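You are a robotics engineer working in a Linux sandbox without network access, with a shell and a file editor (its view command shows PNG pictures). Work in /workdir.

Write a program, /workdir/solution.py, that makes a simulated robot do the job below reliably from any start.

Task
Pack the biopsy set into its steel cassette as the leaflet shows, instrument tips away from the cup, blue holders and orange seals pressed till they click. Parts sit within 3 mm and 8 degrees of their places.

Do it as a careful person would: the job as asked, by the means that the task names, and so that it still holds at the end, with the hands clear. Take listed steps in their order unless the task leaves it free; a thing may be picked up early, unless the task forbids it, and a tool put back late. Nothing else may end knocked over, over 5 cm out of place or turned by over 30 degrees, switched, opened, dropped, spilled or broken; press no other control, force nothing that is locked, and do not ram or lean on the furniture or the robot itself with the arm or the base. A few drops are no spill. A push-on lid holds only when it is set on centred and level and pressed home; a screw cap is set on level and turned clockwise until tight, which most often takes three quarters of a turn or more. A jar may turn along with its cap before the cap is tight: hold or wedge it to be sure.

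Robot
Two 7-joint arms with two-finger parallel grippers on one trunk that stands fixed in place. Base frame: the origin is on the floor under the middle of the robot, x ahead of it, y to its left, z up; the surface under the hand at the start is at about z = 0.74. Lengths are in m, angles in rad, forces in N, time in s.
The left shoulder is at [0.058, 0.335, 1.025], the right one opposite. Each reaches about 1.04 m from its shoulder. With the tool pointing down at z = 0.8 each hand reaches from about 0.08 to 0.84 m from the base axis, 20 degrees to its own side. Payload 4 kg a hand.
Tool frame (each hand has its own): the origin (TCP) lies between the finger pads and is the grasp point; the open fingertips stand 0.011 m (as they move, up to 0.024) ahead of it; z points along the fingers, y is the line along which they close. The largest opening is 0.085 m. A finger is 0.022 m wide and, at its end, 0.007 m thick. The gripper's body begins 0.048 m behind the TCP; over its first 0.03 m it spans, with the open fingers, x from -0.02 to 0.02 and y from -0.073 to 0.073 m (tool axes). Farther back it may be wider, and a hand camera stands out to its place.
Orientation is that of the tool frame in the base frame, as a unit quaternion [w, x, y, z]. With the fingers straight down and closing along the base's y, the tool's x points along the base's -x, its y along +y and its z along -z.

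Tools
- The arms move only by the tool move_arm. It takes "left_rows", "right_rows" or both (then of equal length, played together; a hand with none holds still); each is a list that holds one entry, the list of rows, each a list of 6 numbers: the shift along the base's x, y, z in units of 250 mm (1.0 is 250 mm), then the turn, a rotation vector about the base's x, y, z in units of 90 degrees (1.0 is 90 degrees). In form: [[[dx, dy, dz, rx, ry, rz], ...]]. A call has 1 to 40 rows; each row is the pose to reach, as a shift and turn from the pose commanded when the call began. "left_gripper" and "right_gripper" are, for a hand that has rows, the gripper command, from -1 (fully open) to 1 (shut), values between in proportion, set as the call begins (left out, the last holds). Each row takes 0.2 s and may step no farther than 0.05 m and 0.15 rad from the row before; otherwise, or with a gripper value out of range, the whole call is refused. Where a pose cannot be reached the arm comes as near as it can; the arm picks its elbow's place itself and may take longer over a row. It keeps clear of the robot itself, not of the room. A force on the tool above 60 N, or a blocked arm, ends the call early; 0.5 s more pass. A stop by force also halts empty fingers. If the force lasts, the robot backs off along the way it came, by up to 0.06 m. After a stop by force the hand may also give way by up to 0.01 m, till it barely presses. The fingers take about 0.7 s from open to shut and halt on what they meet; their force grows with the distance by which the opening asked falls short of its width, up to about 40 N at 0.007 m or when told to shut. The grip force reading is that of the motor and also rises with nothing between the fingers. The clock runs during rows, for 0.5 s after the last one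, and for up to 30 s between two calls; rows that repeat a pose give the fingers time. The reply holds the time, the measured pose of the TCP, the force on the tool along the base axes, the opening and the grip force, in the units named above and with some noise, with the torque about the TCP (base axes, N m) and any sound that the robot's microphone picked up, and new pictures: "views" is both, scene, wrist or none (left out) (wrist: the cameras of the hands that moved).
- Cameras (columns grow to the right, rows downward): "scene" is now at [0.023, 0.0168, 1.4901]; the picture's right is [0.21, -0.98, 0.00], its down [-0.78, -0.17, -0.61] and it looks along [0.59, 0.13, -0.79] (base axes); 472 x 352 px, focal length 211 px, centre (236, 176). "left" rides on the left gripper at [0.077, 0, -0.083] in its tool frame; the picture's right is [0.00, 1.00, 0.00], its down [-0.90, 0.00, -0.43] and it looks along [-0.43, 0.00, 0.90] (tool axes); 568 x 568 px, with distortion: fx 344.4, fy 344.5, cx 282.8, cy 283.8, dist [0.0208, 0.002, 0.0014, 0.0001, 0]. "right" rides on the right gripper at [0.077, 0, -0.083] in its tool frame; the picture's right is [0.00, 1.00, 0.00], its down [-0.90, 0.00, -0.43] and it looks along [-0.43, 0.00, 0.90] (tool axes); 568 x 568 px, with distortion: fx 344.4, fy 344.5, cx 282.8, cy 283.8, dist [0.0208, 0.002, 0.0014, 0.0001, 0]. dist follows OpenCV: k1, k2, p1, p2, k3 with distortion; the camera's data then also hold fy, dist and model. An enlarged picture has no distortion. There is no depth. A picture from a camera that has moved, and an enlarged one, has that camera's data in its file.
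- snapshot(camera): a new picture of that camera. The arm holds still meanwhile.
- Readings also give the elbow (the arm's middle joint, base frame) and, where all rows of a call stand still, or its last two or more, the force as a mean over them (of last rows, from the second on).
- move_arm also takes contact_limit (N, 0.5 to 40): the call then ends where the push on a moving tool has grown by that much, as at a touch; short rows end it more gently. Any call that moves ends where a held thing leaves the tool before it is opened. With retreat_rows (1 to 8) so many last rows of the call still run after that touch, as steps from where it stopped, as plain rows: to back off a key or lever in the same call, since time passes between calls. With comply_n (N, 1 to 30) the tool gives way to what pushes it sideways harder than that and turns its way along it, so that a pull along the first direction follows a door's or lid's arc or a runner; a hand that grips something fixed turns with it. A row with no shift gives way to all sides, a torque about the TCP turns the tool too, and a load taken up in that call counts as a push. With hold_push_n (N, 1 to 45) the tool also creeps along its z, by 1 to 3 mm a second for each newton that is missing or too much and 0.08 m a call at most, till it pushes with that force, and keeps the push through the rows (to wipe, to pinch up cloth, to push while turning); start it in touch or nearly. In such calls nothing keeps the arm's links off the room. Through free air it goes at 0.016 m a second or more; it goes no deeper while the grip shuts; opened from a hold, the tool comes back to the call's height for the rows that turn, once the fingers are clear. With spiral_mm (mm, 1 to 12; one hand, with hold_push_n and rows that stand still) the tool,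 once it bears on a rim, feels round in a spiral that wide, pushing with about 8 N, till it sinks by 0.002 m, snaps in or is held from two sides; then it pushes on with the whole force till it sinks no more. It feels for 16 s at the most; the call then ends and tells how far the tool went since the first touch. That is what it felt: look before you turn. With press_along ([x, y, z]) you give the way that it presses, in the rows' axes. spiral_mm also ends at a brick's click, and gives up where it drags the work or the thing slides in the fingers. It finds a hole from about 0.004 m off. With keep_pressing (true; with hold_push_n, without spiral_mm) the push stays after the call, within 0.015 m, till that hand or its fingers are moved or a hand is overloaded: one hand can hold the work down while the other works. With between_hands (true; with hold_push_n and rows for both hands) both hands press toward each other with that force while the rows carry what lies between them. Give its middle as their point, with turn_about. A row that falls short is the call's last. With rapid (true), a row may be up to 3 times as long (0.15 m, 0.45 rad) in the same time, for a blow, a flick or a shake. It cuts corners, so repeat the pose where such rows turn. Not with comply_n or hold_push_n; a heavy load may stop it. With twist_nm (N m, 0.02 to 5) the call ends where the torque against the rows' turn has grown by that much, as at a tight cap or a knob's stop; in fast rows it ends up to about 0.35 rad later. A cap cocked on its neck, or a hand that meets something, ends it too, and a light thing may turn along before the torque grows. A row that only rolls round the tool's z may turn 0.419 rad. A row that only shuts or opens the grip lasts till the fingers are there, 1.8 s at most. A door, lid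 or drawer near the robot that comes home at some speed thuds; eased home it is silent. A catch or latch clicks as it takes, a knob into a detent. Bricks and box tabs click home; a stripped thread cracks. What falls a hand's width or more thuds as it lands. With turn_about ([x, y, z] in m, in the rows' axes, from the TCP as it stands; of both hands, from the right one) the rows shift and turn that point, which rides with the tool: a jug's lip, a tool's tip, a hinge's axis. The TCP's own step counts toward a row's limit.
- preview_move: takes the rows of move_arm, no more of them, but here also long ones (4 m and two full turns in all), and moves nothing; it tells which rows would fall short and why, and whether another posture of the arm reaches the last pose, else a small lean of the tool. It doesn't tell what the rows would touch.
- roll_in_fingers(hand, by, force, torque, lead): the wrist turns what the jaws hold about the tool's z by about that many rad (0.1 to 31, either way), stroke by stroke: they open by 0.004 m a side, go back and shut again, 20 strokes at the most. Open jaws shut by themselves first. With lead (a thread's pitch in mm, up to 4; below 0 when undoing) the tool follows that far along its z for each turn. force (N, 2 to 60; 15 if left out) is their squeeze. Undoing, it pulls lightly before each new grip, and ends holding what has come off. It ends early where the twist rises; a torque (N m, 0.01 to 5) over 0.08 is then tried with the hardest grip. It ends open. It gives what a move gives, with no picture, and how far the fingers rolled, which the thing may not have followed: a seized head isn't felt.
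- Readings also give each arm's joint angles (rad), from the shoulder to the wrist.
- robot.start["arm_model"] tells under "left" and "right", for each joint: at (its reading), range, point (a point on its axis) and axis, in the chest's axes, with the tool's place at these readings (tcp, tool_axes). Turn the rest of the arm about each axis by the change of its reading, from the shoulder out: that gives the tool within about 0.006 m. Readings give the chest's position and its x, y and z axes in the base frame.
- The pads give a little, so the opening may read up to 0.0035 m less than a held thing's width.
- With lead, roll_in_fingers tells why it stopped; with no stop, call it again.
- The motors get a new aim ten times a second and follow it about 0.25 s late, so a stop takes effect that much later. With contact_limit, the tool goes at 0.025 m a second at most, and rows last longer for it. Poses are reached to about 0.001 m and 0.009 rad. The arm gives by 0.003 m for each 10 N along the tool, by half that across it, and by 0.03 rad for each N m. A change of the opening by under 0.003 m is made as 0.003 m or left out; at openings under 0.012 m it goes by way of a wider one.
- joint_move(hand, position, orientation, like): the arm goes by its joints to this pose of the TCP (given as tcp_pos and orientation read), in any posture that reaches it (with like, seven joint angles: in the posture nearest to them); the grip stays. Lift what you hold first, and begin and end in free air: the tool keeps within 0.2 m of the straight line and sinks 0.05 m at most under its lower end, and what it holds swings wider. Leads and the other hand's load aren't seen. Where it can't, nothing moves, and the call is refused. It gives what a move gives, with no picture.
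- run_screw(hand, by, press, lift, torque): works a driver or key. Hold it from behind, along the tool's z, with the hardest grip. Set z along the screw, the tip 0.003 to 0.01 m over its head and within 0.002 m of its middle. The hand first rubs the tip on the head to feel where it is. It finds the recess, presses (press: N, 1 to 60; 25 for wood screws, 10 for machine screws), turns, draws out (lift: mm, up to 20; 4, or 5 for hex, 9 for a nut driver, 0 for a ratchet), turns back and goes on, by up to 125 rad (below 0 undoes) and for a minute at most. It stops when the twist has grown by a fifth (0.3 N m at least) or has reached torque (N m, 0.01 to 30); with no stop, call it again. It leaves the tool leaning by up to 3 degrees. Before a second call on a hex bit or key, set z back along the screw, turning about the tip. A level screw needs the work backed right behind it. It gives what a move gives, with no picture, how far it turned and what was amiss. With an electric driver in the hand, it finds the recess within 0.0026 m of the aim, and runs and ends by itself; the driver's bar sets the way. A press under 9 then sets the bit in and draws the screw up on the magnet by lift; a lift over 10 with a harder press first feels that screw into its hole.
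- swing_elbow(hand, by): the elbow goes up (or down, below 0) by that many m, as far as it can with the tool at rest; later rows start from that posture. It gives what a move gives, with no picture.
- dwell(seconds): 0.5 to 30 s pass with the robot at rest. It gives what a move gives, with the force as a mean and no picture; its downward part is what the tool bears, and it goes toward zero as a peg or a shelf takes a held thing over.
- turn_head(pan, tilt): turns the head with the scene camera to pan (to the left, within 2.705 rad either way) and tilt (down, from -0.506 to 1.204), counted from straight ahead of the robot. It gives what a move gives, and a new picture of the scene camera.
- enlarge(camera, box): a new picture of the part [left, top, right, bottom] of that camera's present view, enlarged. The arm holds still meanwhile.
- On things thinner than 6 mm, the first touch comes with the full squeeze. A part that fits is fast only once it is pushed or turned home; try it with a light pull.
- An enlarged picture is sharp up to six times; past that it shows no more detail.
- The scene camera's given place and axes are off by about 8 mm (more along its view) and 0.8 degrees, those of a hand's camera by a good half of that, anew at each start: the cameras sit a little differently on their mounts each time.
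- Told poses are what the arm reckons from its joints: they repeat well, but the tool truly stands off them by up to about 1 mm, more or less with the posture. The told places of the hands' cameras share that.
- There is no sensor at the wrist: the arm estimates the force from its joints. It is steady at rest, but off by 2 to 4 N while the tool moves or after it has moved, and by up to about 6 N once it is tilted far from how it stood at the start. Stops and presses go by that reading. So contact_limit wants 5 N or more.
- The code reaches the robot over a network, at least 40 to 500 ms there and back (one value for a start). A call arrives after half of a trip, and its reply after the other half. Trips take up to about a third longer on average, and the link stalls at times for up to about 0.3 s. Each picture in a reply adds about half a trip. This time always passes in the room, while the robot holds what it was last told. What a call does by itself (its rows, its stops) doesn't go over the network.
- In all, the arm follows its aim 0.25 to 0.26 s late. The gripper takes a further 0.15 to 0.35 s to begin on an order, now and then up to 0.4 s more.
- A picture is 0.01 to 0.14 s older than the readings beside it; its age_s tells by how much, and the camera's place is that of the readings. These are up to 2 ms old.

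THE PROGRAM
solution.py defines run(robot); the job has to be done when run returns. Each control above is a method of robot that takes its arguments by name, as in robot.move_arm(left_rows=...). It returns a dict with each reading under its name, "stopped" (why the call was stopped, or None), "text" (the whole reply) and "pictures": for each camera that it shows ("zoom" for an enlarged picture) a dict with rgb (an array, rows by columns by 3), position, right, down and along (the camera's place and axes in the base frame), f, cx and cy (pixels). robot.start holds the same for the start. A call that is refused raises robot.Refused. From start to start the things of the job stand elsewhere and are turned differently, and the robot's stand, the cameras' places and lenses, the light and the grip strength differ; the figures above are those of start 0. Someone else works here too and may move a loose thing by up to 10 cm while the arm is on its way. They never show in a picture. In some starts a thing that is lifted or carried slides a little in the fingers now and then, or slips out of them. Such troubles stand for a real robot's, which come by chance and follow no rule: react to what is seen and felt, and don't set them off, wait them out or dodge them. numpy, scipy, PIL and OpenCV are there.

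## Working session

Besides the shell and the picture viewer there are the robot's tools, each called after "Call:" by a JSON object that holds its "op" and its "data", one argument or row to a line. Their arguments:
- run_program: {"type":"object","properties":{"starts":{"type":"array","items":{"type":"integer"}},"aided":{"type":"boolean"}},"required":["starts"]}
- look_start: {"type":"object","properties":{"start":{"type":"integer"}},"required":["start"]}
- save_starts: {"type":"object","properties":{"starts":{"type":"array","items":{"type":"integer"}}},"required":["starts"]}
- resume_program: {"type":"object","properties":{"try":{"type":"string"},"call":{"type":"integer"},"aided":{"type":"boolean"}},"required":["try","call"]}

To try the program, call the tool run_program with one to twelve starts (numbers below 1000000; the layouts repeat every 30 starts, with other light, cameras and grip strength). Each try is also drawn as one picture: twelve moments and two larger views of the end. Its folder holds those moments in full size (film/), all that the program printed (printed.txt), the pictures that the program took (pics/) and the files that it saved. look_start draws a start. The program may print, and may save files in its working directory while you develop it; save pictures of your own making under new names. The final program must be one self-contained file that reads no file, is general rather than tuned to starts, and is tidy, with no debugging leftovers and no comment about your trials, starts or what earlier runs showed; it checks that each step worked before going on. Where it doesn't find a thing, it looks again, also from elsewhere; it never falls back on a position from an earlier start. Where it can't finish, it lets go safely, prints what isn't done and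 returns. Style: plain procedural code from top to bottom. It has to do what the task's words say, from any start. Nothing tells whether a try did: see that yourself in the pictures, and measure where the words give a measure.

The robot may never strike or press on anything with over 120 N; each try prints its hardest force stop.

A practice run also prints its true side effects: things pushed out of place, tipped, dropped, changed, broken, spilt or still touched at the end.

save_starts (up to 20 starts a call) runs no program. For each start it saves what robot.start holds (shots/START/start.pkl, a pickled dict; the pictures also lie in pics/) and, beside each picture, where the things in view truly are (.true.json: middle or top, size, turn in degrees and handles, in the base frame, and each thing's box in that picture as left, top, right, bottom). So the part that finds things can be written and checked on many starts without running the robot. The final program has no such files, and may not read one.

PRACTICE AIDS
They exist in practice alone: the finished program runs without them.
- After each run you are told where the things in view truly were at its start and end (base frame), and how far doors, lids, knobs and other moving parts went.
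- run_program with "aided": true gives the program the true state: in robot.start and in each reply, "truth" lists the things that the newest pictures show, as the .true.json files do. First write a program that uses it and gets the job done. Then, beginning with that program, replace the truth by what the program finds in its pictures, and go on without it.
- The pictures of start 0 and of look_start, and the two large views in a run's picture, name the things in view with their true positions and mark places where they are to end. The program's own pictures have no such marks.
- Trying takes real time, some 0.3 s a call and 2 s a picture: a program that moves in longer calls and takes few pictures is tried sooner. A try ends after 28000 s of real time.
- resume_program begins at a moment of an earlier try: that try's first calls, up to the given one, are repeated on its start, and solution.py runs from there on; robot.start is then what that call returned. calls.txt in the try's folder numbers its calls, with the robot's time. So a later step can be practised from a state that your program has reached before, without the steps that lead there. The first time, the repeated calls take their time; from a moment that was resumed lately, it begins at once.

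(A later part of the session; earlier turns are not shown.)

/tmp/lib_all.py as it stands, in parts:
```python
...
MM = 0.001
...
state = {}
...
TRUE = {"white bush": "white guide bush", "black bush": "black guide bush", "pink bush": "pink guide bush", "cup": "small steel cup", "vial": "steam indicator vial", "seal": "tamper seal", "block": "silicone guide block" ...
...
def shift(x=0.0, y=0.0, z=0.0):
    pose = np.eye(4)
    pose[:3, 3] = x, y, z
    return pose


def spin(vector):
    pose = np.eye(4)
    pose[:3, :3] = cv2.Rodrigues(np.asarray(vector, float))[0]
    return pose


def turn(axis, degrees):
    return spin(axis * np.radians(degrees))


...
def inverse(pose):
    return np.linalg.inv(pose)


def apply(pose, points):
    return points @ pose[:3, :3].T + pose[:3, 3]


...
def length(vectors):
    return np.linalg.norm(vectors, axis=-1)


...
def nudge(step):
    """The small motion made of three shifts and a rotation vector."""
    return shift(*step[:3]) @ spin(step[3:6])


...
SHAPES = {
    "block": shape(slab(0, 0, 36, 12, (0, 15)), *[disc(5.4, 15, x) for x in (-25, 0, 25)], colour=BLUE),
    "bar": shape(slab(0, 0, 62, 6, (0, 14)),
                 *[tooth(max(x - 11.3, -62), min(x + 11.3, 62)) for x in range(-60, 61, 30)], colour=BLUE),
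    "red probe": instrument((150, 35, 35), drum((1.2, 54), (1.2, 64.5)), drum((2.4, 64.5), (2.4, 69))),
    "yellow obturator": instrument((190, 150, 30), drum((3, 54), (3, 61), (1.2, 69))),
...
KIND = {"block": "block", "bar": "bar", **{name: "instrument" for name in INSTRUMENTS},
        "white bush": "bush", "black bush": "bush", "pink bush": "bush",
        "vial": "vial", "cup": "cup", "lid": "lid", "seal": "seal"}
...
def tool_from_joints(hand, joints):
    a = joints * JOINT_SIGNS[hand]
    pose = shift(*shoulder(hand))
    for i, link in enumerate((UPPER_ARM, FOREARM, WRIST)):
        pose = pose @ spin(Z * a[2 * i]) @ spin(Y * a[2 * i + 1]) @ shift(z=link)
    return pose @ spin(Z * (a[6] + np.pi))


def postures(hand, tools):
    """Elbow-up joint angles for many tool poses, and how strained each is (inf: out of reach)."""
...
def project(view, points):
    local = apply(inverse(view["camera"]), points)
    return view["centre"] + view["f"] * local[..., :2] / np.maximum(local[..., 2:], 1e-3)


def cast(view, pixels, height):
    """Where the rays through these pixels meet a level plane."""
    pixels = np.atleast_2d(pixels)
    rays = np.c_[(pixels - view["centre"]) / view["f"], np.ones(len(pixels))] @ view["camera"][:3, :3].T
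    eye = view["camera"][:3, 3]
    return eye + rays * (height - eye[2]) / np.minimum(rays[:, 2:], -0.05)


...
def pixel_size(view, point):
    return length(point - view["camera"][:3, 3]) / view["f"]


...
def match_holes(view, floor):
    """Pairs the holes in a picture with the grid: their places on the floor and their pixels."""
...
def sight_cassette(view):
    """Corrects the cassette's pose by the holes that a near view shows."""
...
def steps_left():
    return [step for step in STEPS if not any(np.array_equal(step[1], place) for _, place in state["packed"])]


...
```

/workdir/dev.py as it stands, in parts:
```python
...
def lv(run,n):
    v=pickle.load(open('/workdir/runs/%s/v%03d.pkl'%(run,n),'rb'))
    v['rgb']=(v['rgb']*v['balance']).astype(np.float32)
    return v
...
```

```bash
cd /workdir && cat > er1.py <<'E'
from dev import *
import re,dev
dev.note=lambda *a: None
E={}
for d in sorted(glob.glob('runs/%s*'%sys.argv[1])):
    R=d[5:]; L=open(d+'/log.txt').read().splitlines(); cas=None
    for n in range(2,12):
        for t in lv(R,n)['state']['truth'] or []:
            if t['name']=='instrument cassette': cas=t
    for i,l in enumerate(L):
        if 'in hand' in l and 'photo' in L[i+1]:
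            n=int(re.search(r'photo (\d+)',L[i+1]).group(1)); v=lv(R,n); state.update(v['state'])
            held=state['held'][v['hand']]; name=held['name']; before=state['cassette']; sight_cassette(v)
            for t in state['truth']:
                if t['name']=='instrument cassette': cas=t
            pose=v['tool']@held['pose']; c=SHAPES[name]['corners']; ce=apply(pose,(c.max(0)+c.min(0))/2)
            ts=[t for t in state['truth']+lv(R,n-1)['state']['truth'] if t['name']==TRUE[name]]
            if not ts: continue
            t=min(ts,key=lambda t:length(ce-t['centre'])); e1=(ce-t['centre'])/MM
            st=[s for s in steps_left() if s[0]==name][0][1]
            true=shift(*cas['centre'][:2],0.752)@turn(Z,cas['yaw']+90)
            e2=((state['cassette']-true)@st)[:3,3]/MM
            e=(e1-e2); et=e@v['tool'][:3,:3]
            E.setdefault(KIND[name],[]).append([*e,*e2])
            if length(e[:2])>1.7 and KIND[name]!='instrument': print(R,n,name,v['hand'],'rel',e,'held',e1,'seat',e2)
for k,v in E.items(): v=np.array(v); print(k,len(v),'mean',v.mean(0),'sd',v.std(0))
E
python3 er1.py 022; python3 er1.py 023; grep -h "cassette \[" runs/023*/log.txt | sed 's/steel.*skew/skew/' | cut -c14-140; grep -B1 -h "cassette \[" runs/023*/log.txt | grep -o "rms.*" | tr '\n' ' ';  grep -B1 -h "cassette \[" runs/022*/log.txt | grep -o "rms.*" | tr '\n' ' '
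```

```text
022_start13 122 seal right rel [-2.98 -0.32  6.98] held [-2.67 -0.25  7.39] seat [0.3  0.07 0.41]
022_start13 124 seal right rel [-1.41 -1.36  6.4 ] held [-1.94 -1.1   6.73] seat [-0.53  0.27  0.32]
022_start13 130 seal right rel [0.88 2.46 5.46] held [1.7  2.06 5.99] seat [ 0.82 -0.4   0.53]
block 12 mean [ 0.14 -0.02 -0.53  0.06  0.15  0.09] sd [0.27 0.37 0.41 0.43 0.45 0.4 ]
bar 23 mean [-0.01 -0.09 -0.52  0.17 -0.03  0.19] sd [0.53 0.26 0.51 0.45 0.69 0.66]
instrument 44 mean [-0.02  0.14 -0.25  0.17  0.13 -0.03] sd [0.65 0.91 1.11 0.56 0.58 0.54]
bush 33 mean [-0.31 -0.09 -0.6   0.03  0.11  0.06] sd [0.42 0.36 0.45 0.42 0.5  0.33]
vial 11 mean [-0.05  0.   -0.37  0.19 -0.16 -0.18] sd [0.59 0.43 0.95 0.32 0.72 0.69]
cup 10 mean [-0.31 -0.25 -1.9   0.23  0.16  0.22] sd [0.21 0.52 0.37 0.39 0.55 0.43]
lid 10 mean [-0.01 -0.06 -0.13  0.23 -0.02 -0.05] sd [0.24 0.75 0.83 0.43 0.55 0.82]
seal 24 mean [-0.22  0.    0.55  0.08 -0.12  0.16] sd [0.9  0.84 2.52 0.59 0.65 0.79]
023_start11 44 bar right rel [2.19 0.55 1.17] held [1.31 0.98 2.06] seat [-0.88  0.44  0.89]
023_start40 46 bar right rel [ 2.16 -0.8  -1.48] held [ 0.06 -1.22 -0.64] seat [-2.1  -0.42  0.84]
023_start41 109 black bush right rel [  1.76   2.93 -18.27] held [1.39 0.39 0.01] seat [-0.38 -2.54 18.28]
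023_start41 116 black bush right rel [  2.35   2.08 -15.18] held [2.   0.25 0.93] seat [-0.36 -1.83 16.12]
023_start41 123 black bush right rel [ -1.29 -11.24  -6.36] held [-0.73 -0.98 -1.09] seat [ 0.56 10.26  5.26]
023_start45 153 seal left rel [-0.17  1.99 -2.28] held [-0.49  1.23  1.58] seat [-0.32 -0.76  3.86]
block 12 mean [-0.14 -0.26 -0.74 -0.13 -0.11  0.36] sd [0.36 0.22 0.43 0.79 0.59 0.34]
bar 21 mean [ 0.07  0.   -0.59 -0.13 -0.12  0.35] sd [0.81 0.36 0.88 0.83 0.78 0.35]
instrument 40 mean [ 0.05 -0.24 -0.13 -0.09  0.05  0.32] sd [0.4  0.62 0.56 0.65 0.62 0.41]
bush 40 mean [-0.28 -0.32 -2.18 -0.09  0.21  1.85] sd [0.7  1.9  3.79 0.61 1.76 4.05]
vial 7 mean [-0.17  0.02 -1.08  0.12 -0.16  0.81] sd [0.26 0.52 1.58 0.64 0.53 1.68]
cup 7 mean [-0.15 -0.   -1.04  0.21 -0.11  0.99] sd [0.25 0.41 1.58 0.42 0.6  1.71]
lid 7 mean [ 0.1   0.02 -0.74 -0.17 -0.07  0.72] sd [0.33 0.63 0.93 0.59 0.55 1.26]
seal 16 mean [-0.4   0.13 -1.26 -0.12 -0.09  1.16] sd [0.52 0.69 1.14 0.49 0.56 1.64]
cassette [666.3, -0.4, 751.4] [0.0, 0.0, -0.1] skew [-3.6, -0.5, 0.5] [-0.3, 0.1, 0.4]
cassette [663.9, 0.2, 753.5] [0.0, 0.0, 0.1] skew [-5.9, 5.1, 4.1] [-0.2, -0.0, 0.2]
cassette [714.1, -49.2, 752.9] [0.0, 0.0, 0.1] skew [2.8, 3.0, -4.2] [0.1, 0.2, -0.4]
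cassette [713.5, -51.0, 752.8] [0.0, 0.0, -0.0] skew [1.4, 4.1, 2.7] [0.2, -0.4, 0.2]
cassette [665.3, 0.1, 752.5] [0.0, 0.0, 0.0] skew [-0.8, 1.0, 2.3] [0.2, 0.4, -0.4]
cassette [665.5, -0.4, 752.1] [0.0, 0.0, -0.1] skew [-3.1, -0.4, 0.5] [-0.1, -0.4, -0.1]
cassette [664.8, -100.0, 752.3] [0.0, 0.0, 0.1] skew [-2.6, 0.4, 5.8] [-0.6, 0.3, -0.0]
cassette [664.6, -100.7, 752.2] [0.0, 0.0, -0.0] skew [-0.5, 1.0, 1.6] [-0.3, 0.1, -0.1]
cassette [714.6, -49.7, 752.3] [0.0, 0.0, 0.0] skew [0.5, 1.5, -7.8] [-0.0, -0.6, 0.1]
cassette [715.5, -49.8, 751.9] [0.0, 0.0, -0.0] skew [-1.6, 2.7, 0.8] [0.3, -0.0, -0.1]
cassette [615.1, 49.1, 752.7] [0.0, 0.0, -0.1] skew [1.0, -0.4, 5.0] [-0.3, -0.1, -0.1]
cassette [615.3, 50.0, 752.0] [0.0, 0.0, -0.1] skew [1.6, 0.8, 1.0] [-0.0, -0.0, 0.4]
cassette [663.9, 0.5, 753.8] [0.0, 0.0, -0.0] skew [-0.2, -0.1, -3.6] [-0.2, -0.0, 1.0]
cassette [665.4, 0.3, 752.1] [0.0, 0.0, 0.0] skew [-3.3, 2.8, -2.9] [0.2, -0.1, -0.1]
cassette [665.0, 50.2, 751.9] [0.0, 0.0, 0.1] skew [2.0, 0.2, -1.7] [0.1, 0.5, -0.4]
cassette [665.5, 50.6, 751.9] [0.0, 0.0, -0.1] skew [-2.8, 0.4, -6.2] [-0.1, 0.1, 0.4]
cassette [615.1, -0.2, 752.0] [0.0, 0.0, 0.0] skew [0.0, 1.0, 5.3] [0.1, 0.4, -0.1]
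cassette [615.4, 0.1, 752.4] [0.0, 0.0, -0.0] skew [-0.8, -0.5, 3.8] [0.2, -0.4, 0.6]
cassette [763.6, 51.0, 752.5] [0.0, 0.0, -0.0] skew [-3.1, 1.1, 8.4] [-0.3, 0.1, -0.1]
cassette [764.4, 50.9, 752.8] [0.0, 0.0, 0.1] skew [-4.3, 4.8, -4.2] [-0.3, -0.0, 0.1]
cassette [665.6, 0.2, 752.1] [0.0, 0.0, -0.0] skew [-3.3, -5.9, -0.6] [0.1, 0.0, -0.2]
cassette [664.6, -0.8, 752.2] [0.0, 0.0, -0.1] skew [-4.6, 6.3, -3.6] [-0.2, -0.5, -0.6]
cassette [665.3, -0.1, 752.0] [0.0, 0.0, -0.0] skew [-0.9, 6.6, 8.2] [0.1, 0.2, -0.1]
cassette [665.4, -0.1, 752.5] [0.0, 0.0, -0.0] skew [0.6, 4.7, 2.4] [0.6, -0.3, 0.4]
rms 0.203 rms 0.323 rms 0.192 rms 0.274 rms 0.174 rms 0.165 rms 0.157 rms 0.222 rms 0.216 rms 0.163 rms 0.177 rms 0.159 rms 0.393 rms 0.207 rms 0.169 rms 0.117 rms 0.3 rms 0.183 rms 0.35 rms 0.292 rms 0.216 rms 0.197 rms 0.188 rms 0.173 rms 0.179 rms 0.165 rms 0.242 rms 0.323 rms 0.195 rms 0.635 rms 0.26 rms 0.162 rms 0.223 rms 0.305 rms 0.245 rms 0.229 rms 0.144 rms 0.161 rms 0.337 rms 0.147 rms 0.327 rms 0.207 rms 0.131 rms 0.18 rms 0.125 rms 0.12 rms 0.2 rms 0.157 
```

```bash
cd /workdir && head -c 600 runs/023_start45/calls.txt; ls runs/023_start45 | grep -v pkl; cat > cb1.py <<'E'
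from dev import *
import re,dev,os
dev.note=lambda *a: None
def load(R):
    f='/tmp/cb_%s.pkl'%R
    if os.path.exists(f): return pickle.load(open(f,'rb'))
    L=open('runs/%s/log.txt'%R).read().splitlines(); out={}
    for i,l in enumerate(L[:80]):
        m=re.search(r'photo (\d+) (\w+)',l)
        if m and 'calib' in L[i+1]: out.setdefault(m.group(2),[]).append(int(m.group(1)))
    res={}
    for hand,ns in out.items():
        st=lv(R,ns[-1]+1)['state']; state.update(st); S=[]; cas=None
        for n in ns:
            v=lv(R,n); v['camera']=v['told']@st['skew'][hand]
            for t in v['state']['truth']:
                if t['name']=='instrument cassette': cas=t
            h,p=match_holes(v,st['cassette']); S.append(({k:v[k] for k in('told','f','centre','tool','camera')},h,p))
        res[hand]=(S,st['cassette'],cas)
    pickle.dump(res,open(f,'wb')); return res
if __name__=='__main__':
  A=[]
  for d in sorted(glob.glob('runs/023*')):
    R=d[5:]
    for hand,(S,floor,cas) in load(R).items():
        J=[postures(hand,v['tool'][None])[0][0] for v,_,_ in S]; line=[]
        for sj in (1e-6,0.001):
            spread=np.array([5*MM]*3+[0.01]*3+[0.02,0.02,5*MM,0.1]+[sj]*7)
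            def misfit(x):
                e=[]
                for (v,h,p),j in zip(S,J):
                    fix=v['tool']@inverse(tool_from_joints(hand,j))@tool_from_joints(hand,j+x[10:])@inverse(v['tool'])
                    e.append((project({**v,'camera':fix@v['told']@nudge(x)},apply(floor@shift(*x[6:9])@spin(Z*x[9]),h))-p).ravel()*pixel_size(v,floor[:3,3])/MM/np.sqrt(len(h)))
                return np.concatenate(e+[0.03*x/spread])
            x=least_squares(misfit,np.zeros(17),x_scale=spread).x
            rms=np.sqrt((misfit(x)[:-17]**2).sum()/len(S)); c=((floor@shift(*x[6:9]))[:3,3]-[*cas['centre'][:2],0.752])/MM
            line+=['%.3f'%rms,(x[:6]/MM).round(1),c.round(1)]
        print(R[-2:],hand[0],*line,(x[10:]*1000).round(1))
E
python3 cb1.py | sed 's/  */ /g'
```

```text
1 7.0 s move_arm
2 10.9 s move_arm
3 16.0 s move_arm
4 17.1 s move_arm
5 18.4 s dwell
6 18.4 s enlarge
7 19.9 s move_arm
8 21.2 s dwell
9 21.2 s enlarge
10 24.7 s move_arm
11 25.9 s dwell
12 26.0 s enlarge
13 28.6 s move_arm
14 29.9 s dwell
15 30.0 s enlarge
16 35.0 s move_arm
17 36.3 s dwell
18 36.3 s enlarge
19 38.2 s move_arm
20 39.5 s dwell
21 39.5 s enlarge
22 41.9 s move_arm
23 43.2 s dwell
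24 43.2 s enlarge
25 45.7 s move_arm
26 47.0 s dwell
27 47.0 s enlarge
28 50.7 s move_arm
29 51.9 s dwell
30 52.0 s enlarge
31 56.1 s move_arm
32 57.4 s dwell
33 57.4 s enlarge
34 60.1 s move_arm
35 6calls.txt
film
film.png
log.txt
pics
printed.txt
solution.py
11 l 0.203 [-3.6 -0.6 0.5 -5. 1.2 7. ] [ 1.3 -0.4 -0.6] 0.134 [-3.8 -0.3 0.4 -4.4 1.9 6.6] [ 0.4 0.4 -0.9] [ 0. -0.5 0.2 2.7 0.4 -0.7 -0. ]
11 r 0.316 [-5.9 5.1 4. -3.4 0.1 3.8] [-1.2 0.2 1.5] 0.225 [-5.8 4.3 4.5 -5.2 -0.6 4.2] [ 1.3 -1.5 1.2] [ 0. 0.7 4.1 -2.2 -0.6 0.1 -0.1]
40 l 0.193 [ 2.8 3. -4.2 2. 3.9 -6.9] [-0.9 0.7 0.9] 0.147 [ 2.7 2.9 -4.4 1.5 4.2 -7. ] [-0.8 -0.2 1.4] [-0. 0.5 -1.5 -2. 0.8 0.8 -0.2]
40 r 0.273 [ 1.4 3.9 2.7 2.8 -6.8 3. ] [-1.5 -1. 0.7] 0.190 [ 1. 3.1 3.4 1.3 -5.2 2.5] [-0.2 0.8 0.3] [-0. 0.9 -1.7 -3.1 0. 0.1 -0.1]
41 l 0.175 [-0.8 1. 2.3 2.6 6. -7.3] [0.3 0.1 0.5] 0.142 [-0.5 0.9 2.4 2.3 5.2 -6.6] [ 0.4 0.2 -0.2] [ 0. 1.1 0.6 -0.4 -0.7 -0.2 -0.1]
41 r 0.166 [-3.1 -0.3 0.5 -0.9 -6.9 -1.8] [ 0.5 -0.4 0.1] 0.154 [-3.3 -0.2 0.3 -0.6 -6.4 -2. ] [ 0.6 -0.6 0.2] [ 0. 0.2 0.5 -0.2 -0.5 0.2 0.2]
42 l 0.155 [ -2.6 0.4 5.8 -10. 6.1 -0.6] [-0.2 -0. 0.3] 0.134 [-2.4 0.6 5.6 -9.3 5.4 -0.2] [-0.4 0.4 0.7] [ 0. -0.8 0.7 1. -0.6 0. -0. ]
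42 r 0.224 [-0.6 1. 1.5 -5.6 2.3 -0.9] [-0.5 -0.7 0.3] 0.164 [-0.7 0.7 1.8 -6.1 2.5 -0.6] [ 1. -0.8 0.3] [ 0. 0.8 1. -2.8 -0.2 0.7 0.1]
43 l 0.216 [ 0.5 1.4 -7.8 -0.9 -11.3 1.9] [-0.4 0.3 0.3] 0.146 [ 0.9 0.9 -7.1 -1.3 -12.2 2.4] [-0. 0.9 -0.6] [ 0. -0.7 1.6 1.9 -1.2 -1.4 0.1]
43 r 0.160 [-1.6 2.7 0.8 5.9 -0.3 -1.4] [ 0.5 0.2 -0.1] 0.130 [-1.4 2.8 0.6 6.1 -1. -0.9] [ 0.1 0.6 -0.6] [-0. 1.3 -1.1 -0.3 0.8 0.1 0.1]
44 l 0.174 [ 1. -0.4 5. -5.2 -2.2 -1.8] [ 0.1 -0.9 0.7] 0.122 [ 0.8 0.3 4.3 -3.9 -1.3 -2.5] [-0.7 -0.6 1.2] [-0. 0.4 -0.4 0.4 0.6 0.5 0. ]
44 r 0.157 [ 1.6 0.8 1. -0.8 -0.2 6.4] [0.3 0. 0. ] 0.130 [ 1.3 1. 0.8 -0.4 0.6 5.9] [-0.2 0.5 -0.2] [-0. 0.7 -0.8 -0.2 -0.3 0.1 -0. ]
45 l 0.390 [-0.2 -0.4 -3.7 -3.8 0.1 18.2] [-1.1 0.5 1.8] 0.189 [-1.2 -0.4 -3.2 -3. 3.7 16. ] [1.2 3. 1.8] [ 0. -0.3 4.2 -0.8 0.8 -0.1 0.2]
45 r 0.214 [-3.4 2.9 -2.9 4.4 -1.8 -0.9] [0.4 0.3 0.1] 0.184 [-3.5 3.1 -3.1 5. -1.4 -1.4] [-0.2 -0.2 -0.1] [ 0. -0.1 0.4 1.4 -0.6 -0.3 -0.1]
46 l 0.172 [ 2. 0.3 -1.6 2.7 9.1 -7.2] [ 0. 0.2 -0.1] 0.129 [ 2.3 -0.2 -1.3 1.8 8.1 -6.4] [ 0.2 -0.7 -0. ] [-0. -0.5 -0.8 -0.3 -0.4 -0.2 -0.1]
46 r 0.112 [-2.8 0.4 -6.2 -1.2 2. 7. ] [ 0.5 0.6 -0.1] 0.099 [-2.8 0.6 -6.4 -0.8 2.1 6.8] [-0. 0.4 -0.7] [-0. 1.2 -0.2 0.2 -0.1 -0. -0. ]
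47 l 0.297 [ 0. 1. 5.3 1.7 6.7 -1.5] [ 0. -0.2 -0.1] 0.231 [ 0.6 1.3 4.9 2. 4.6 -0.1] [-0.3 -0.8 0.5] [-0. 0.1 -0.5 -0.8 -1. 0.6 -0.1]
47 r 0.180 [-0.8 -0.5 3.8 3.3 -6.9 11.3] [0.4 0.1 0.4] 0.152 [-1. 0.2 3.2 4.7 -6.1 10.8] [0. 0.4 1.1] [-0. 0.4 -0.4 -0.9 -0.3 1. -0.1]
48 l 0.344 [-3.1 0.9 8.4 -6.3 2. -1.9] [-1.4 1.1 0.5] 0.180 [-2.5 0.4 8.5 -7.9 -0.5 -0.4] [-0.3 -0.4 0.8] [-0. 1.2 -0.6 -3.9 -1.5 0.9 0. ]
48 r 0.285 [-4.3 5. -4.2 -4.1 -0.4 2.7] [-0.6 0.9 0.9] 0.176 [-3.6 4. -2.9 -5.6 -2.8 3.3] [-0.6 0.8 -1.6] [ 0. -0.3 -0.7 4. 1.5 -3.1 -0.2]
49 l 0.216 [-3.3 -5.7 -0.6 2.4 0.4 -3.4] [0.6 0.2 0.2] 0.165 [-3.1 -6. -0.5 1.8 -0.7 -2.8] [-0.5 -0.9 0.1] [-0. -0.9 -2.1 1.7 0. -0.7 0. ]
49 r 0.195 [ -4.6 6.4 -3.6 -3.9 -8.2 -10.2] [-0.4 -0.8 0.2] 0.169 [-4.3 6.1 -3.4 -4.4 -8.9 -9.5] [-0. -0.4 0.2] [-0. -0.1 -0.5 -0.7 0.6 0. 0.2]
63 l 0.186 [-0.9 6.7 8.2 2.2 2.8 -1.4] [ 0.3 -0.1 -0. ] 0.146 [-0.5 6.9 8.1 2.5 1.5 -0.7] [ 0.1 -0.2 0.5] [-0. -0.9 0.2 0.5 -0.8 0.1 -0. ]
63 r 0.168 [ 0.6 4.8 2.4 9.9 -5.1 6.7] [ 0.4 -0.1 0.5] 0.148 [ 0.8 5. 2.2 10.4 -5.8 7. ] [ 0.3 -0.9 1.3] [ 0. -1.8 0.8 1.5 0.1 -0. -0. ]
```

```bash
cd /workdir && cat > cb2.py <<'E'
from cb1 import *
data=[(d[-2:],hand,*v) for d in sorted(glob.glob('runs/023*')) for hand,v in load(d[5:]).items()]
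sets={'none':[], 'f':[0],'c':[1,2],'k':[3],'tilt':[4,5],'fck':[0,1,2,3],'J':list(range(6,13)),'all':list(range(13))}
full=np.array([0.01,0.01,0.01,0.02,0.005,0.005]+[0.001]*7)
for key,idx in sets.items():
    out=[];P=[];C=[]
    for R,hand,S,floor,cas in data:
        J=[postures(hand,v['tool'][None])[0][0] for v,_,_ in S]
        spread=np.r_[[5*MM]*3+[0.01]*3+[0.02,0.02,5*MM,0.1],full[idx]]
        def misfit(x):
            e=[]; n=np.zeros(13); n[idx]=x[10:]
            for (v,h,p),j in zip(S,J):
                fix=v['tool']@inverse(tool_from_joints(hand,j))@tool_from_joints(hand,j+n[6:])@inverse(v['tool']) if 6 in idx else np.eye(4)
                loc=apply(inverse(fix@v['told']@nudge(x))@floor@shift(*x[6:9])@spin([n[4],n[5],x[9]]),h); u=loc[:,:2]/loc[:,2:]
                u=u*(1+n[0]+n[3]*(u**2).sum(1,keepdims=True))+n[1:3]
                e.append((v['centre']+v['f']*u-p).ravel()*pixel_size(v,floor[:3,3])/MM/np.sqrt(len(h)))
            return np.concatenate(e+[0.03*x/spread])
        x=least_squares(misfit,0*spread,x_scale=spread).x
        out.append(np.sqrt((misfit(x)[:-len(x)]**2).sum()/len(S))); P.append(x[10:]*1000); C.append(((floor@shift(*x[6:9]))[:3,3]-[*cas['centre'][:2],0.752])/MM)
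    print(key,'rms %.3f'%np.mean(out),'cas mean',np.mean(C,0),'sd',np.std(C,0),'par mean',np.mean(P,0),'sd',np.std(P,0))
# per view residual as rigid motion
for R,hand,S,floor,cas in data:
    if R not in('45','11'): continue
    print(R,hand)
    for v,h,p in S:
        f=lambda x:(project({**v,'camera':v['camera']@nudge(x)},apply(floor,h))-p).ravel()*pixel_size(v,floor[:3,3])/MM
        x=least_squares(f,np.zeros(6),x_scale=1e-3).x
        d=(cast(v,p,floor[2,3])-apply(floor,h)).mean(0)/MM
        print('  ',d[:2],x*1000,'%.3f'%np.sqrt(2*np.mean(f(x)**2)),postures(hand,v['tool'][None])[0][0].round(1))
E
python3 cb2.py | sed 's/  */ /g'
```

```text
none rms 0.215 cas mean [-0.09 0.03 0.37] sd [0.7 0.54 0.52] par mean [] sd []
f rms 0.214 cas mean [-0.09 0.03 0.37] sd [0.7 0.54 0.51] par mean [0.03] sd [3.26]
c rms 0.210 cas mean [-0.09 0.03 0.37] sd [0.7 0.54 0.52] par mean [ 0.09 -0.1 ] sd [1.82 1.43]
k rms 0.214 cas mean [-0.09 0.03 0.37] sd [0.7 0.54 0.52] par mean [0.01] sd [1.92]
tilt rms 0.213 cas mean [-0.09 0.02 0.36] sd [0.7 0.54 0.52] par mean [0.56 0.26] sd [1.2 1.3]
fck rms 0.208 cas mean [-0.09 0.03 0.37] sd [0.7 0.55 0.51] par mean [-0.07 0.1 -0.13 0.14] sd [2.89 1.81 1.26 1.81]
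J rms 0.158 cas mean [0.06 0.01 0.28] sd [0.55 0.9 0.81] par mean [ 0. 0.1 0.12 -0.14 -0.13 -0.05 -0.01] sd [0. 0.8 1.49 1.82 0.72 0.82 0.11]
all rms 0.147 cas mean [0.05 0.09 0.2 ] sd [0.61 0.99 1.22] par mean [ 0.58 -0.07 0.04 -0.04 0.77 0.21 0. 0.2 0.13 -0.15 -0.13 -0.07 -0.02] sd [1.41 1.66 1.93 0.78 1.43 1.77 0. 0.84 1.66 1.53 0.74 0.88 0.1 ]
11 left
 [-0.03 -0.09] [-0.5 0.13 0.1 0.38 1.18 0.13] 0.085 [ 0.5 0.5 0. 1.5 -0. 0.7 0. ]
 [ 0.06 -0.15] [ 0.42 -0.24 0.04 -0.62 -1.8 -1.52] 0.100 [ 0.5 0.6 0. 1.5 -0. 0.6 -1.4]
 [-0.07 0.07] [ 0.53 0.49 0.26 1.46 -1.41 -1.22] 0.091 [ 0.5 0.7 0. 1.2 -0. 1.1 -2.2]
 [ 0.02 -0.01] [-0.3 0.21 0.16 0.8 1.15 -0.21] 0.085 [ 0.9 0.7 0. 1.7 1. 0.7 -1.3]
 [-0.14 -0.03] [-0.32 -0.04 0.25 0.3 0.41 0.22] 0.093 [ 0.7 0.7 0. 1.4 0.1 0.7 -0.3]
 [-0.02 0.16] [ 0.1 -0.1 0.17 0.19 0.29 0.39] 0.111 [ 0.3 0.7 0. 1.4 -0.1 0.7 0.3]
 [ 0.32 -0.02] [-0.49 -0.23 0.48 -1.6 2.45 0.17] 0.111 [ 0.1 0.7 0. 1.6 -1. 0.7 1.2]
 [0.01 0.05] [-0.38 0.9 0.47 3.77 1.38 0.67] 0.081 [0.5 0.7 0. 1.4 0. 0.8 1.5]
11 right
 [ 0.15 -0.23] [-0.71 -0.36 -0.37 -1.28 1.26 0.34] 0.065 [ 0.5 0.5 -0. 1.5 0. 0.7 -0. ]
 [-0.18 -0.16] [ 0.28 -0.98 -0.4 -3.34 -0.21 -0.32] 0.057 [ 0.5 0.6 -0. 1.5 0. 0.6 1.4]
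 [0.17 0.01] [ 0.36 -1.32 -0.2 -3.98 -1.24 -0.82] 0.056 [ 0.5 0.7 -0. 1.2 0. 1.1 2.3]
 [0.01 0.29] [-0.33 -0.52 0.39 -2.44 1.9 1.09] 0.075 [ 0.2 0.7 -0. 1.6 -1. 0.7 1.3]
 [0.06 0.25] [-0.2 0.14 -0.25 -0.48 1.5 0.82] 0.100 [ 0.3 0.7 -0. 1.4 -0.1 0.7 0.2]
 [0.18 0.09] [-0.23 0.16 -0.47 -0.29 0.05 0.29] 0.075 [ 0.7 0.7 -0. 1.4 0.1 0.7 -0.3]
 [-0.37 -0.05] [ 0.28 -0.51 -0.89 -1.01 -0.83 -0.2 ] 0.055 [ 0.9 0.7 -0. 1.6 1. 0.7 -1.2]
 [-0.33 -0.27] [-0.11 -0.04 -0.55 -0.38 -1.09 -0.38] 0.046 [ 0.5 0.7 -0. 1.3 -0. 0.8 -1.5]
45 left
 [-0.1 -0.06] [-0.51 0.52 0.01 1.69 1.19 0.04] 0.054 [0.5 0.5 0. 1.5 0. 0.7 0. ]
 [0.02 0.1 ] [-0.46 0.37 -0.33 0.91 1.72 0.79] 0.064 [ 0.5 0.6 0. 1.5 -0. 0.6 -1.4]
 [-0.18 -0.07] [-0.75 0.04 -0.28 0.13 2.94 1.35] 0.065 [ 0.5 0.7 0. 1.2 -0. 1. -2.2]
 [-0.67 0.18] [-0.65 0.19 -0.65 3.01 2.19 0.96] 0.059 [ 0.9 0.7 0. 1.7 1. 0.7 -1.3]
 [0.14 0.04] [-0.09 0.6 -0.27 1.51 0.95 0.62] 0.047 [ 0.7 0.7 0. 1.4 0.1 0.7 -0.3]
 [ 0.08 -0.14] [-0.08 0.33 -0.35 0.51 -0.52 -0.09] 0.087 [ 0.3 0.7 0. 1.4 -0.1 0.7 0.3]
 [ 0.5 -0.43] [-0.32 0.21 0.4 -1.35 1.32 -0.88] 0.077 [ 0.1 0.7 0. 1.6 -1. 0.7 1.2]
 [0.03 0.34] [-0.24 -0.09 -0.05 0.8 0.59 -0.41] 0.058 [0.5 0.7 0. 1.4 0. 0.8 1.5]
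45 right
 [0.05 0.11] [-0.64 -0.29 0.15 -1.08 2.04 0.34] 0.102 [ 0.5 0.5 -0. 1.5 0. 0.7 -0. ]
 [-0.17 0.28] [ 0.44 0.44 0.13 0.55 -1.24 -0.59] 0.053 [ 0.5 0.6 -0. 1.5 0. 0.6 1.4]
 [ 0.27 -0.1 ] [ 0.12 0.25 0.16 1.7 -0.33 -0.45] 0.062 [ 0.5 0.7 -0. 1.2 0. 1.1 2.2]
 [-0.03 -0.01] [-0.09 0.05 0.35 0.47 0.43 -0.15] 0.082 [ 0.2 0.7 -0. 1.7 -1. 0.7 1.3]
 [ 0.03 -0.21] [-0.37 0.05 0. 0.47 0.55 0.1 ] 0.112 [ 0.3 0.7 -0. 1.4 -0.1 0.7 0.2]
 [-0.09 0.02] [0.02 0.15 0.25 1. 0.38 0.16] 0.094 [ 0.7 0.7 -0. 1.4 0.1 0.7 -0.3]
 [0.14 0.06] [-0.19 -0.11 0.3 -0.76 0.73 -0.03] 0.052 [ 0.9 0.7 -0. 1.6 1. 0.7 -1.2]
 [-0.04 -0.01] [-0.41 0.2 0.33 0.89 1.34 0.41] 0.079 [ 0.5 0.7 -0. 1.4 0. 0.8 -1.5]
```

```bash
cd /workdir && cat > bu1.py <<'E'
import glob,re,sys,numpy as np
key=sys.argv[1]
for d in sorted(glob.glob('runs/%s*'%sys.argv[2])):
    L=open(d+'/log.txt').read().splitlines(); step=''; cnt=0
    for i,l in enumerate(L):
        if 'STEP' in l: step=l.split('STEP ')[1]; cnt=0
        if 'HOPS' in l and key in step and cnt==0:
            cnt+=1
            hop=np.array(eval(re.search(r'hop \d+ (\[.*?\])',L[i-1]).group(1)))
            def rd(l): v=re.findall(r'\[[-0-9., ]+\]',l); return np.array(eval(v[0])),np.array(eval(v[2])),np.array(eval(v[3]))
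            p0=rd(L[i-2])[0]-hop; k=i-3
            while ' err ' not in L[k] or 'hop' in L[k+1]: k-=1
            f0=rd(L[k])[2]; out=[]; j=i+1
            for m in [L[i-2]]+L[i+1:i+12]:
                if 'INSERTED' in m: break
                p,e,f=rd(m); out.append('%.1f,%.1f/%.0f'%((p-p0)[0],(p-p0)[2],(f-f0)[2]))
            c=[x for x in L[i:i+25] if 'CHECK' in x]
            print(d[6:8]+d[-3:],step[:2],l[-1],' '.join(out),'|',m.split('clicks')[-1],re.search(r'tilt \d+',c[0]).group(0) if c else '')
E
python3 bu1.py bush "02[23]"
```

```text
22t10 wh 0 1.2,8.9/13 0.7,2.5/10 0.7,2.5/16 0.7,2.3/20 1.0,0.2/22 1.0,-2.5/24 |  0 tilt 1
22t10 bl 0 0.4,9.0/15 -0.1,8.7/19 -0.5,7.8/21 -1.2,2.0/21 -0.1,0.4/23 0.8,-1.6/24 |  0 tilt 3
22t10 pi 0 0.4,8.9/15 -0.1,8.7/17 -0.2,8.5/21 -1.5,1.0/18 -0.2,-0.3/22 |  0 tilt 0
22t12 wh 1 -0.8,5.5/11 -1.0,5.3/16 -1.0,3.2/17 -1.0,2.9/22 -0.9,0.6/24 -0.6,-2.6/26 |  0 tilt 1
22t12 bl 0 0.3,9.5/17 0.3,8.7/20 -1.4,1.2/15 0.2,-1.7/16 |  0 tilt 1
22t12 pi 0 1.6,4.5/8 1.4,4.4/12 1.0,2.9/14 0.9,2.4/18 1.0,-0.8/20 |  0 tilt 3
22t13 wh 1 0.0,9.6/15 -0.7,9.1/19 -0.4,3.9/17 -0.1,3.4/22 0.5,1.0/22 0.8,-3.4/22 |  0 tilt 2
22t13 bl 0 0.2,9.3/16 -0.2,8.9/21 -1.6,2.3/17 -1.3,2.2/22 0.1,0.5/24 0.6,-2.8/22 |  0 tilt 4
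22t13 pi 0 1.2,9.0/13 -0.3,1.7/8 -0.1,1.6/14 0.4,-0.1/16 |  0 tilt 1
22t14 wh 0 0.2,9.2/16 -0.2,9.0/21 -0.9,1.8/15 -0.7,1.6/22 0.3,-1.6/20 |  0 tilt 1
22t14 bl 0 0.6,8.8/17 -0.7,1.8/10 -0.3,1.5/17 0.0,-0.3/19 |  0 tilt 1
22t14 pi 0 0.2,6.1/12 -0.1,4.1/14 -0.1,2.5/17 -0.2,1.4/21 0.0,-1.6/22 |  0 tilt 0
22t15 wh 0 0.8,5.6/10 0.5,5.5/14 0.6,3.6/16 0.3,3.0/21 0.7,0.4/22 0.9,-2.5/24 |  0 tilt 1
22t15 bl 0 0.6,9.2/15 0.0,8.4/18 -1.7,-1.2/10 |  0 tilt 5
22t15 pi 0 1.6,4.3/6 1.5,4.0/10 1.2,2.1/13 1.2,1.6/18 1.1,-0.6/19 |  0 tilt 2
22t16 wh 0 -0.1,6.1/10 0.1,4.4/13 -0.1,2.5/14 0.2,0.2/17 0.1,-1.1/21 |  0 tilt 0
22t16 bl 0 0.4,9.0/15 0.0,8.7/19 -0.9,4.2/18 -0.7,4.0/22 0.5,1.9/24 0.4,-0.3/26 |  0 tilt 2
22t16 pi 0 0.9,9.6/14 -0.7,3.2/9 -0.2,3.0/15 1.1,1.5/17 1.3,1.2/20 1.6,-1.9/21 |  0 tilt 6
22t17 wh 0 0.2,9.5/20 -0.2,9.2/24 -0.9,1.4/16 -0.8,0.8/22 -0.4,-1.2/25 |  0 tilt 1
22t17 bl 0 0.3,9.1/16 0.2,3.5/12 0.2,3.0/17 0.5,0.6/19 0.5,-1.7/21 |  0 tilt 0
22t17 pi 0 0.6,6.9/12 0.6,5.0/14 0.5,2.8/16 0.7,0.5/18 0.5,-0.7/23 |  0 tilt 1
22t18 wh 0 0.4,4.7/10 0.3,4.6/13 0.2,3.9/16 0.4,2.9/19 0.0,-0.3/18 |  0 tilt 1
22t18 bl 0 2.2,6.8/9 1.8,6.1/11 1.6,5.6/15 1.4,2.1/16 1.5,1.8/21 1.8,1.1/24 2.0,-0.6/26 |  0 tilt 7
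22t18 pi 0 1.5,6.3/8 0.7,4.3/9 0.6,4.1/13 0.5,0.3/12 0.6,-0.1/16 |  0 tilt 3
22t19 wh 0 0.4,9.3/17 -0.8,1.8/10 -0.3,1.6/17 0.0,0.4/19 0.6,-0.6/23 |  0 tilt 3
22t19 bl 0 0.7,8.8/15 0.1,8.3/18 -1.1,2.1/14 0.4,0.6/18 1.5,-2.4/18 |  0 tilt 8
22t19 pi 0 0.8,8.9/13 0.7,3.9/10 0.9,3.7/16 0.9,1.2/16 1.0,0.7/20 0.8,-1.5/22 |  0 tilt 4
22t36 wh 0 0.5,8.9/18 -0.1,3.7/13 0.1,3.4/20 0.3,0.6/21 0.4,-2.3/23 |  0 tilt 1
22t36 bl 0 0.1,9.3/18 0.7,4.4/13 0.6,2.5/16 0.5,-0.7/18 |  0 tilt 1
22t36 pi 0 0.4,8.8/16 -0.5,3.2/10 -0.0,2.7/17 0.1,1.6/20 0.9,-0.4/22 |  0 tilt 4
22t63 wh 0 0.9,9.5/15 0.2,9.0/18 -1.4,-0.4/11 |  0 tilt 3
22t63 bl 0 1.0,9.4/16 -1.1,1.2/8 -0.2,-0.7/13 |  0 tilt 0
22t63 pi 3 -0.8,9.5/12 -1.1,3.9/9 -1.0,3.8/15 -1.4,2.9/19 -0.7,2.1/22 -0.6,-0.3/24 |  0 tilt 1
23t11 wh 0 1.6,9.4/16 0.9,9.1/18 -0.7,5.6/20 -1.0,-4.5/13 |  0 tilt 7
23t11 bl 0 1.8,8.0/12 1.2,4.3/12 1.5,3.4/16 1.5,2.9/19 1.8,1.9/23 1.5,-4.5/20 |  0 tilt 5
23t11 pi 0 1.2,9.0/14 0.7,8.6/17 -1.2,6.1/19 -1.6,-4.2/11 |  0 tilt 8
23t41 wh 0 0.4,9.6/16 -0.3,9.0/20 -1.7,0.7/13 -0.5,-0.7/19 |  0 tilt 3
23t41 bl 0 2.0,4.2/9 1.9,4.2/13 1.7,3.0/17 1.8,2.8/22 2.1,1.8/24 2.0,-0.6/26 |  0 tilt 8
23t42 wh 0 0.1,9.3/18 -1.4,-0.8/9 |  0 tilt 3
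23t42 bl 0 1.6,7.9/14 1.2,4.8/15 1.4,3.5/17 1.4,3.0/23 1.6,1.2/25 2.1,-1.6/26 |  0 tilt 6
23t42 pi 0 1.6,5.5/8 1.6,5.1/14 1.5,4.3/17 1.8,2.1/20 1.6,1.1/23 1.7,-1.4/24 |  0 tilt 5
23t43 wh 0 0.2,9.4/18 0.3,4.8/12 0.4,4.7/19 0.2,2.9/22 0.1,0.9/23 0.1,-2.7/23 |  0 tilt 0
23t43 bl 0 0.1,9.2/15 -0.6,8.7/17 -1.2,4.5/16 -0.7,4.1/21 0.7,2.3/23 0.8,-1.1/23 |  0 tilt 4
23t43 pi 0 1.3,6.8/11 1.0,6.6/14 0.9,4.6/16 0.9,4.6/21 0.9,3.4/22 1.4,1.2/26 |  0 tilt 3
23t44 wh 0 0.6,6.9/13 0.4,5.0/15 0.5,4.6/20 0.8,0.2/18 0.8,-2.5/19 |  0 tilt 1
23t44 bl 0 -0.2,8.5/16 -0.1,3.5/12 -0.2,3.4/18 0.1,1.8/21 0.0,-1.1/22 |  0 tilt 0
23t44 pi 0 0.3,8.7/13 0.3,2.3/9 0.7,1.6/14 0.9,0.1/17 0.9,-2.2/19 |  0 tilt 3
23t45 wh 0 0.0,9.1/16 -0.5,8.4/20 -1.9,-1.7/12 |  0 tilt 5
23t45 bl 0 0.0,9.4/14 -0.5,9.1/19 -2.6,-0.6/12 |  0 tilt 11
23t45 pi 0 0.9,7.7/10 0.7,5.6/11 0.5,5.0/16 0.7,4.1/20 1.1,2.2/21 1.1,-0.6/24 |  0 tilt 5
23t46 wh 0 0.5,6.5/13 0.1,6.0/16 0.1,5.1/19 0.4,4.6/24 0.2,2.0/24 0.6,-0.7/26 |  0 tilt 1
23t46 bl 0 0.1,6.1/11 0.2,4.8/15 0.1,4.6/18 0.2,2.5/20 -0.2,-0.3/22 |  0 tilt 1
23t46 pi 0 0.1,8.8/11 -0.3,8.5/15 -1.3,-0.5/10 |  0 tilt 3
23t47 wh 0 0.4,9.4/19 0.5,3.7/13 0.5,3.0/20 0.5,0.7/22 0.5,-0.9/25 |  0 tilt 2
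23t47 bl 0 1.3,9.3/17 -0.9,0.8/10 -0.3,-0.1/15 |  0 tilt 0
23t47 pi 0 0.8,4.5/9 0.4,3.4/12 0.4,2.9/17 0.3,-0.9/17 |  0 tilt 0
23t48 wh 0 0.0,5.0/8 -0.2,4.8/11 -0.6,3.9/14 -0.7,3.6/18 -0.2,2.8/22 -0.1,1.8/24 0.3,0.8/26 |  0 tilt 1
23t48 bl 0 1.5,5.2/9 1.3,4.7/11 1.2,3.9/13 1.1,2.0/17 1.3,-0.9/18 |  0 tilt 4
23t48 pi 0 0.6,6.6/7 0.2,4.5/8 0.2,3.9/12 0.3,2.0/14 0.5,-1.1/14 |  0 tilt 1
```

```bash
cd /workdir && python3 bu1.py seal "02[23]" | cut -c1-130
```

```text
22t10 se 0 0.1,1.1/3 0.1,0.7/8 0.1,0.6/11 -0.6,-0.7/14 |  1 
22t10 se 0 0.5,0.9/4 0.4,0.8/8 0.3,0.7/12 0.1,0.6/16 -0.1,0.5/21 -0.3,-0.7/24 |  1 
22t12 se 0 -0.3,1.5/4 -0.5,1.4/8 -0.6,1.3/13 -0.6,1.2/17 -0.7,1.1/20 -0.6,1.0/24 -0.7,0.2/27 -0.6,-2.2/28 |  0 tilt 0
22t12 se 0 1.4,8.0/14 0.7,3.6/12 0.6,3.5/18 0.6,3.3/21 -0.4,-2.4/20 -0.3,-2.5/27 |  0 tilt 0
22t13 se 0 0.2,1.8/6 0.2,1.6/11 0.1,1.5/15 0.1,0.8/18 |  1 
22t13 se 0 0.7,8.4/13 0.5,8.3/16 0.6,6.7/18 0.5,6.7/23 0.4,6.6/28 |  0 tilt 0
22t14 se 0 0.0,0.2/4 0.0,0.0/9 -0.1,-0.1/14 -0.1,-0.2/20 -0.2,-0.3/25 -0.5,-1.6/30 |  1 
22t14 se 0 -0.2,0.6/4 -0.2,0.4/9 -0.3,0.3/12 -0.6,-0.8/14 |  1 
22t15 se 0 0.6,5.9/8 0.4,5.4/11 0.6,4.8/15 |  1 
22t15 se 0 1.7,9.1/12 -0.7,-1.2/3 |  1 
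22t16 se 0 0.5,1.2/4 0.4,1.1/7 0.2,1.0/10 0.1,0.9/13 0.0,0.8/17 0.1,0.5/21 0.0,0.2/25 -0.3,-1.1/26 |  1 
22t16 se 0 0.3,1.4/4 0.2,1.3/8 0.1,0.6/12 |  1 
22t17 se 0 0.3,3.4/6 0.4,3.3/12 0.4,3.1/17 0.3,3.0/22 0.1,1.7/27 |  1 
22t17 se 0 0.2,0.6/2 0.2,0.5/8 0.0,0.2/13 -0.6,-1.2/18 |  1 
22t18 se 0 0.7,3.5/6 0.5,3.4/9 0.4,3.2/13 0.5,2.1/16 |  1 
22t18 se 0 0.1,1.2/3 0.1,1.2/6 0.0,1.1/11 0.0,1.0/15 -0.1,0.8/19 0.1,0.2/22 0.1,-0.4/25 0.1,-1.9/27 0.1,-3.3/30 |  0 tilt 0
22t19 se 0 1.4,9.0/16 0.0,0.4/5 0.2,-0.1/11 -0.3,-1.0/16 |  1 
22t19 se 0 0.3,0.6/5 0.2,0.4/9 0.3,-0.5/12 -0.4,-1.5/16 |  1 
22t36 se 0 0.1,0.8/4 0.1,0.8/7 0.0,0.6/12 0.0,-0.8/15 |  1 
22t36 se 0 0.2,2.0/1 0.2,0.5/9 0.2,0.3/13 0.1,0.1/19 -0.5,-1.4/23 |  1 
23t42 se 0 -0.3,1.2/7 -0.2,1.1/10 -0.2,1.0/15 -0.7,0.1/18 |  1 
23t42 se 0 0.2,1.9/6 0.1,1.7/12 0.1,0.9/14 |  1 
23t43 se 0 -0.2,0.8/3 -0.2,0.8/7 -0.1,0.7/11 -0.4,0.6/15 -0.6,0.5/20 -0.6,0.4/24 -0.6,0.2/28 |  0 tilt 0
23t43 se 0 0.1,1.6/5 0.1,1.5/10 0.1,1.4/15 -0.1,1.3/18 -0.1,1.2/23 -0.4,0.9/27 -0.6,-1.3/29 |  1 
23t44 se 0 1.0,1.1/4 0.9,0.9/9 0.6,0.0/13 0.6,-0.1/20 0.2,-1.4/23 |  1 
23t44 se 0 0.6,8.2/11 -0.6,-0.1/6 -0.4,-0.3/13 -0.5,-0.6/17 -0.6,-0.7/21 -0.4,-1.3/25 -0.3,-2.4/27 |  0 tilt 0
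23t45 se 0 0.9,6.7/11 1.5,5.8/13 2.2,4.9/16 2.9,3.2/18 3.0,2.0/22 3.2,0.8/24 3.6,-2.2/25 3.5,-3.6/28 |  0 tilt 89
23t45 se 0 0.6,1.9/5 0.5,1.6/9 0.4,1.2/14 -0.2,-2.1/15 |  1 
23t46 se 0 0.7,8.3/10 -0.5,0.6/5 -0.2,0.5/11 -0.2,0.4/14 -0.2,0.0/17 -0.2,-0.2/21 -0.1,-0.3/24 -0.2,-1.8/26 |  1 
23t46 se 0 -0.1,-0.2/2 |  1 
23t47 se 0 0.1,2.1/6 0.1,1.9/12 0.1,0.9/16 |  1 
23t47 se 0 0.4,1.2/4 0.3,0.4/8 0.2,-0.1/12 -0.4,-0.8/17 |  1 
23t48 se 0 1.1,9.0/12 -0.3,-0.6/4 |  1 
23t48 se 0 0.1,0.9/5 0.1,0.7/9 0.0,0.7/13 -0.1,0.6/17 -0.2,0.5/20 -0.4,0.4/25 -0.5,-0.9/28 |  1 
```

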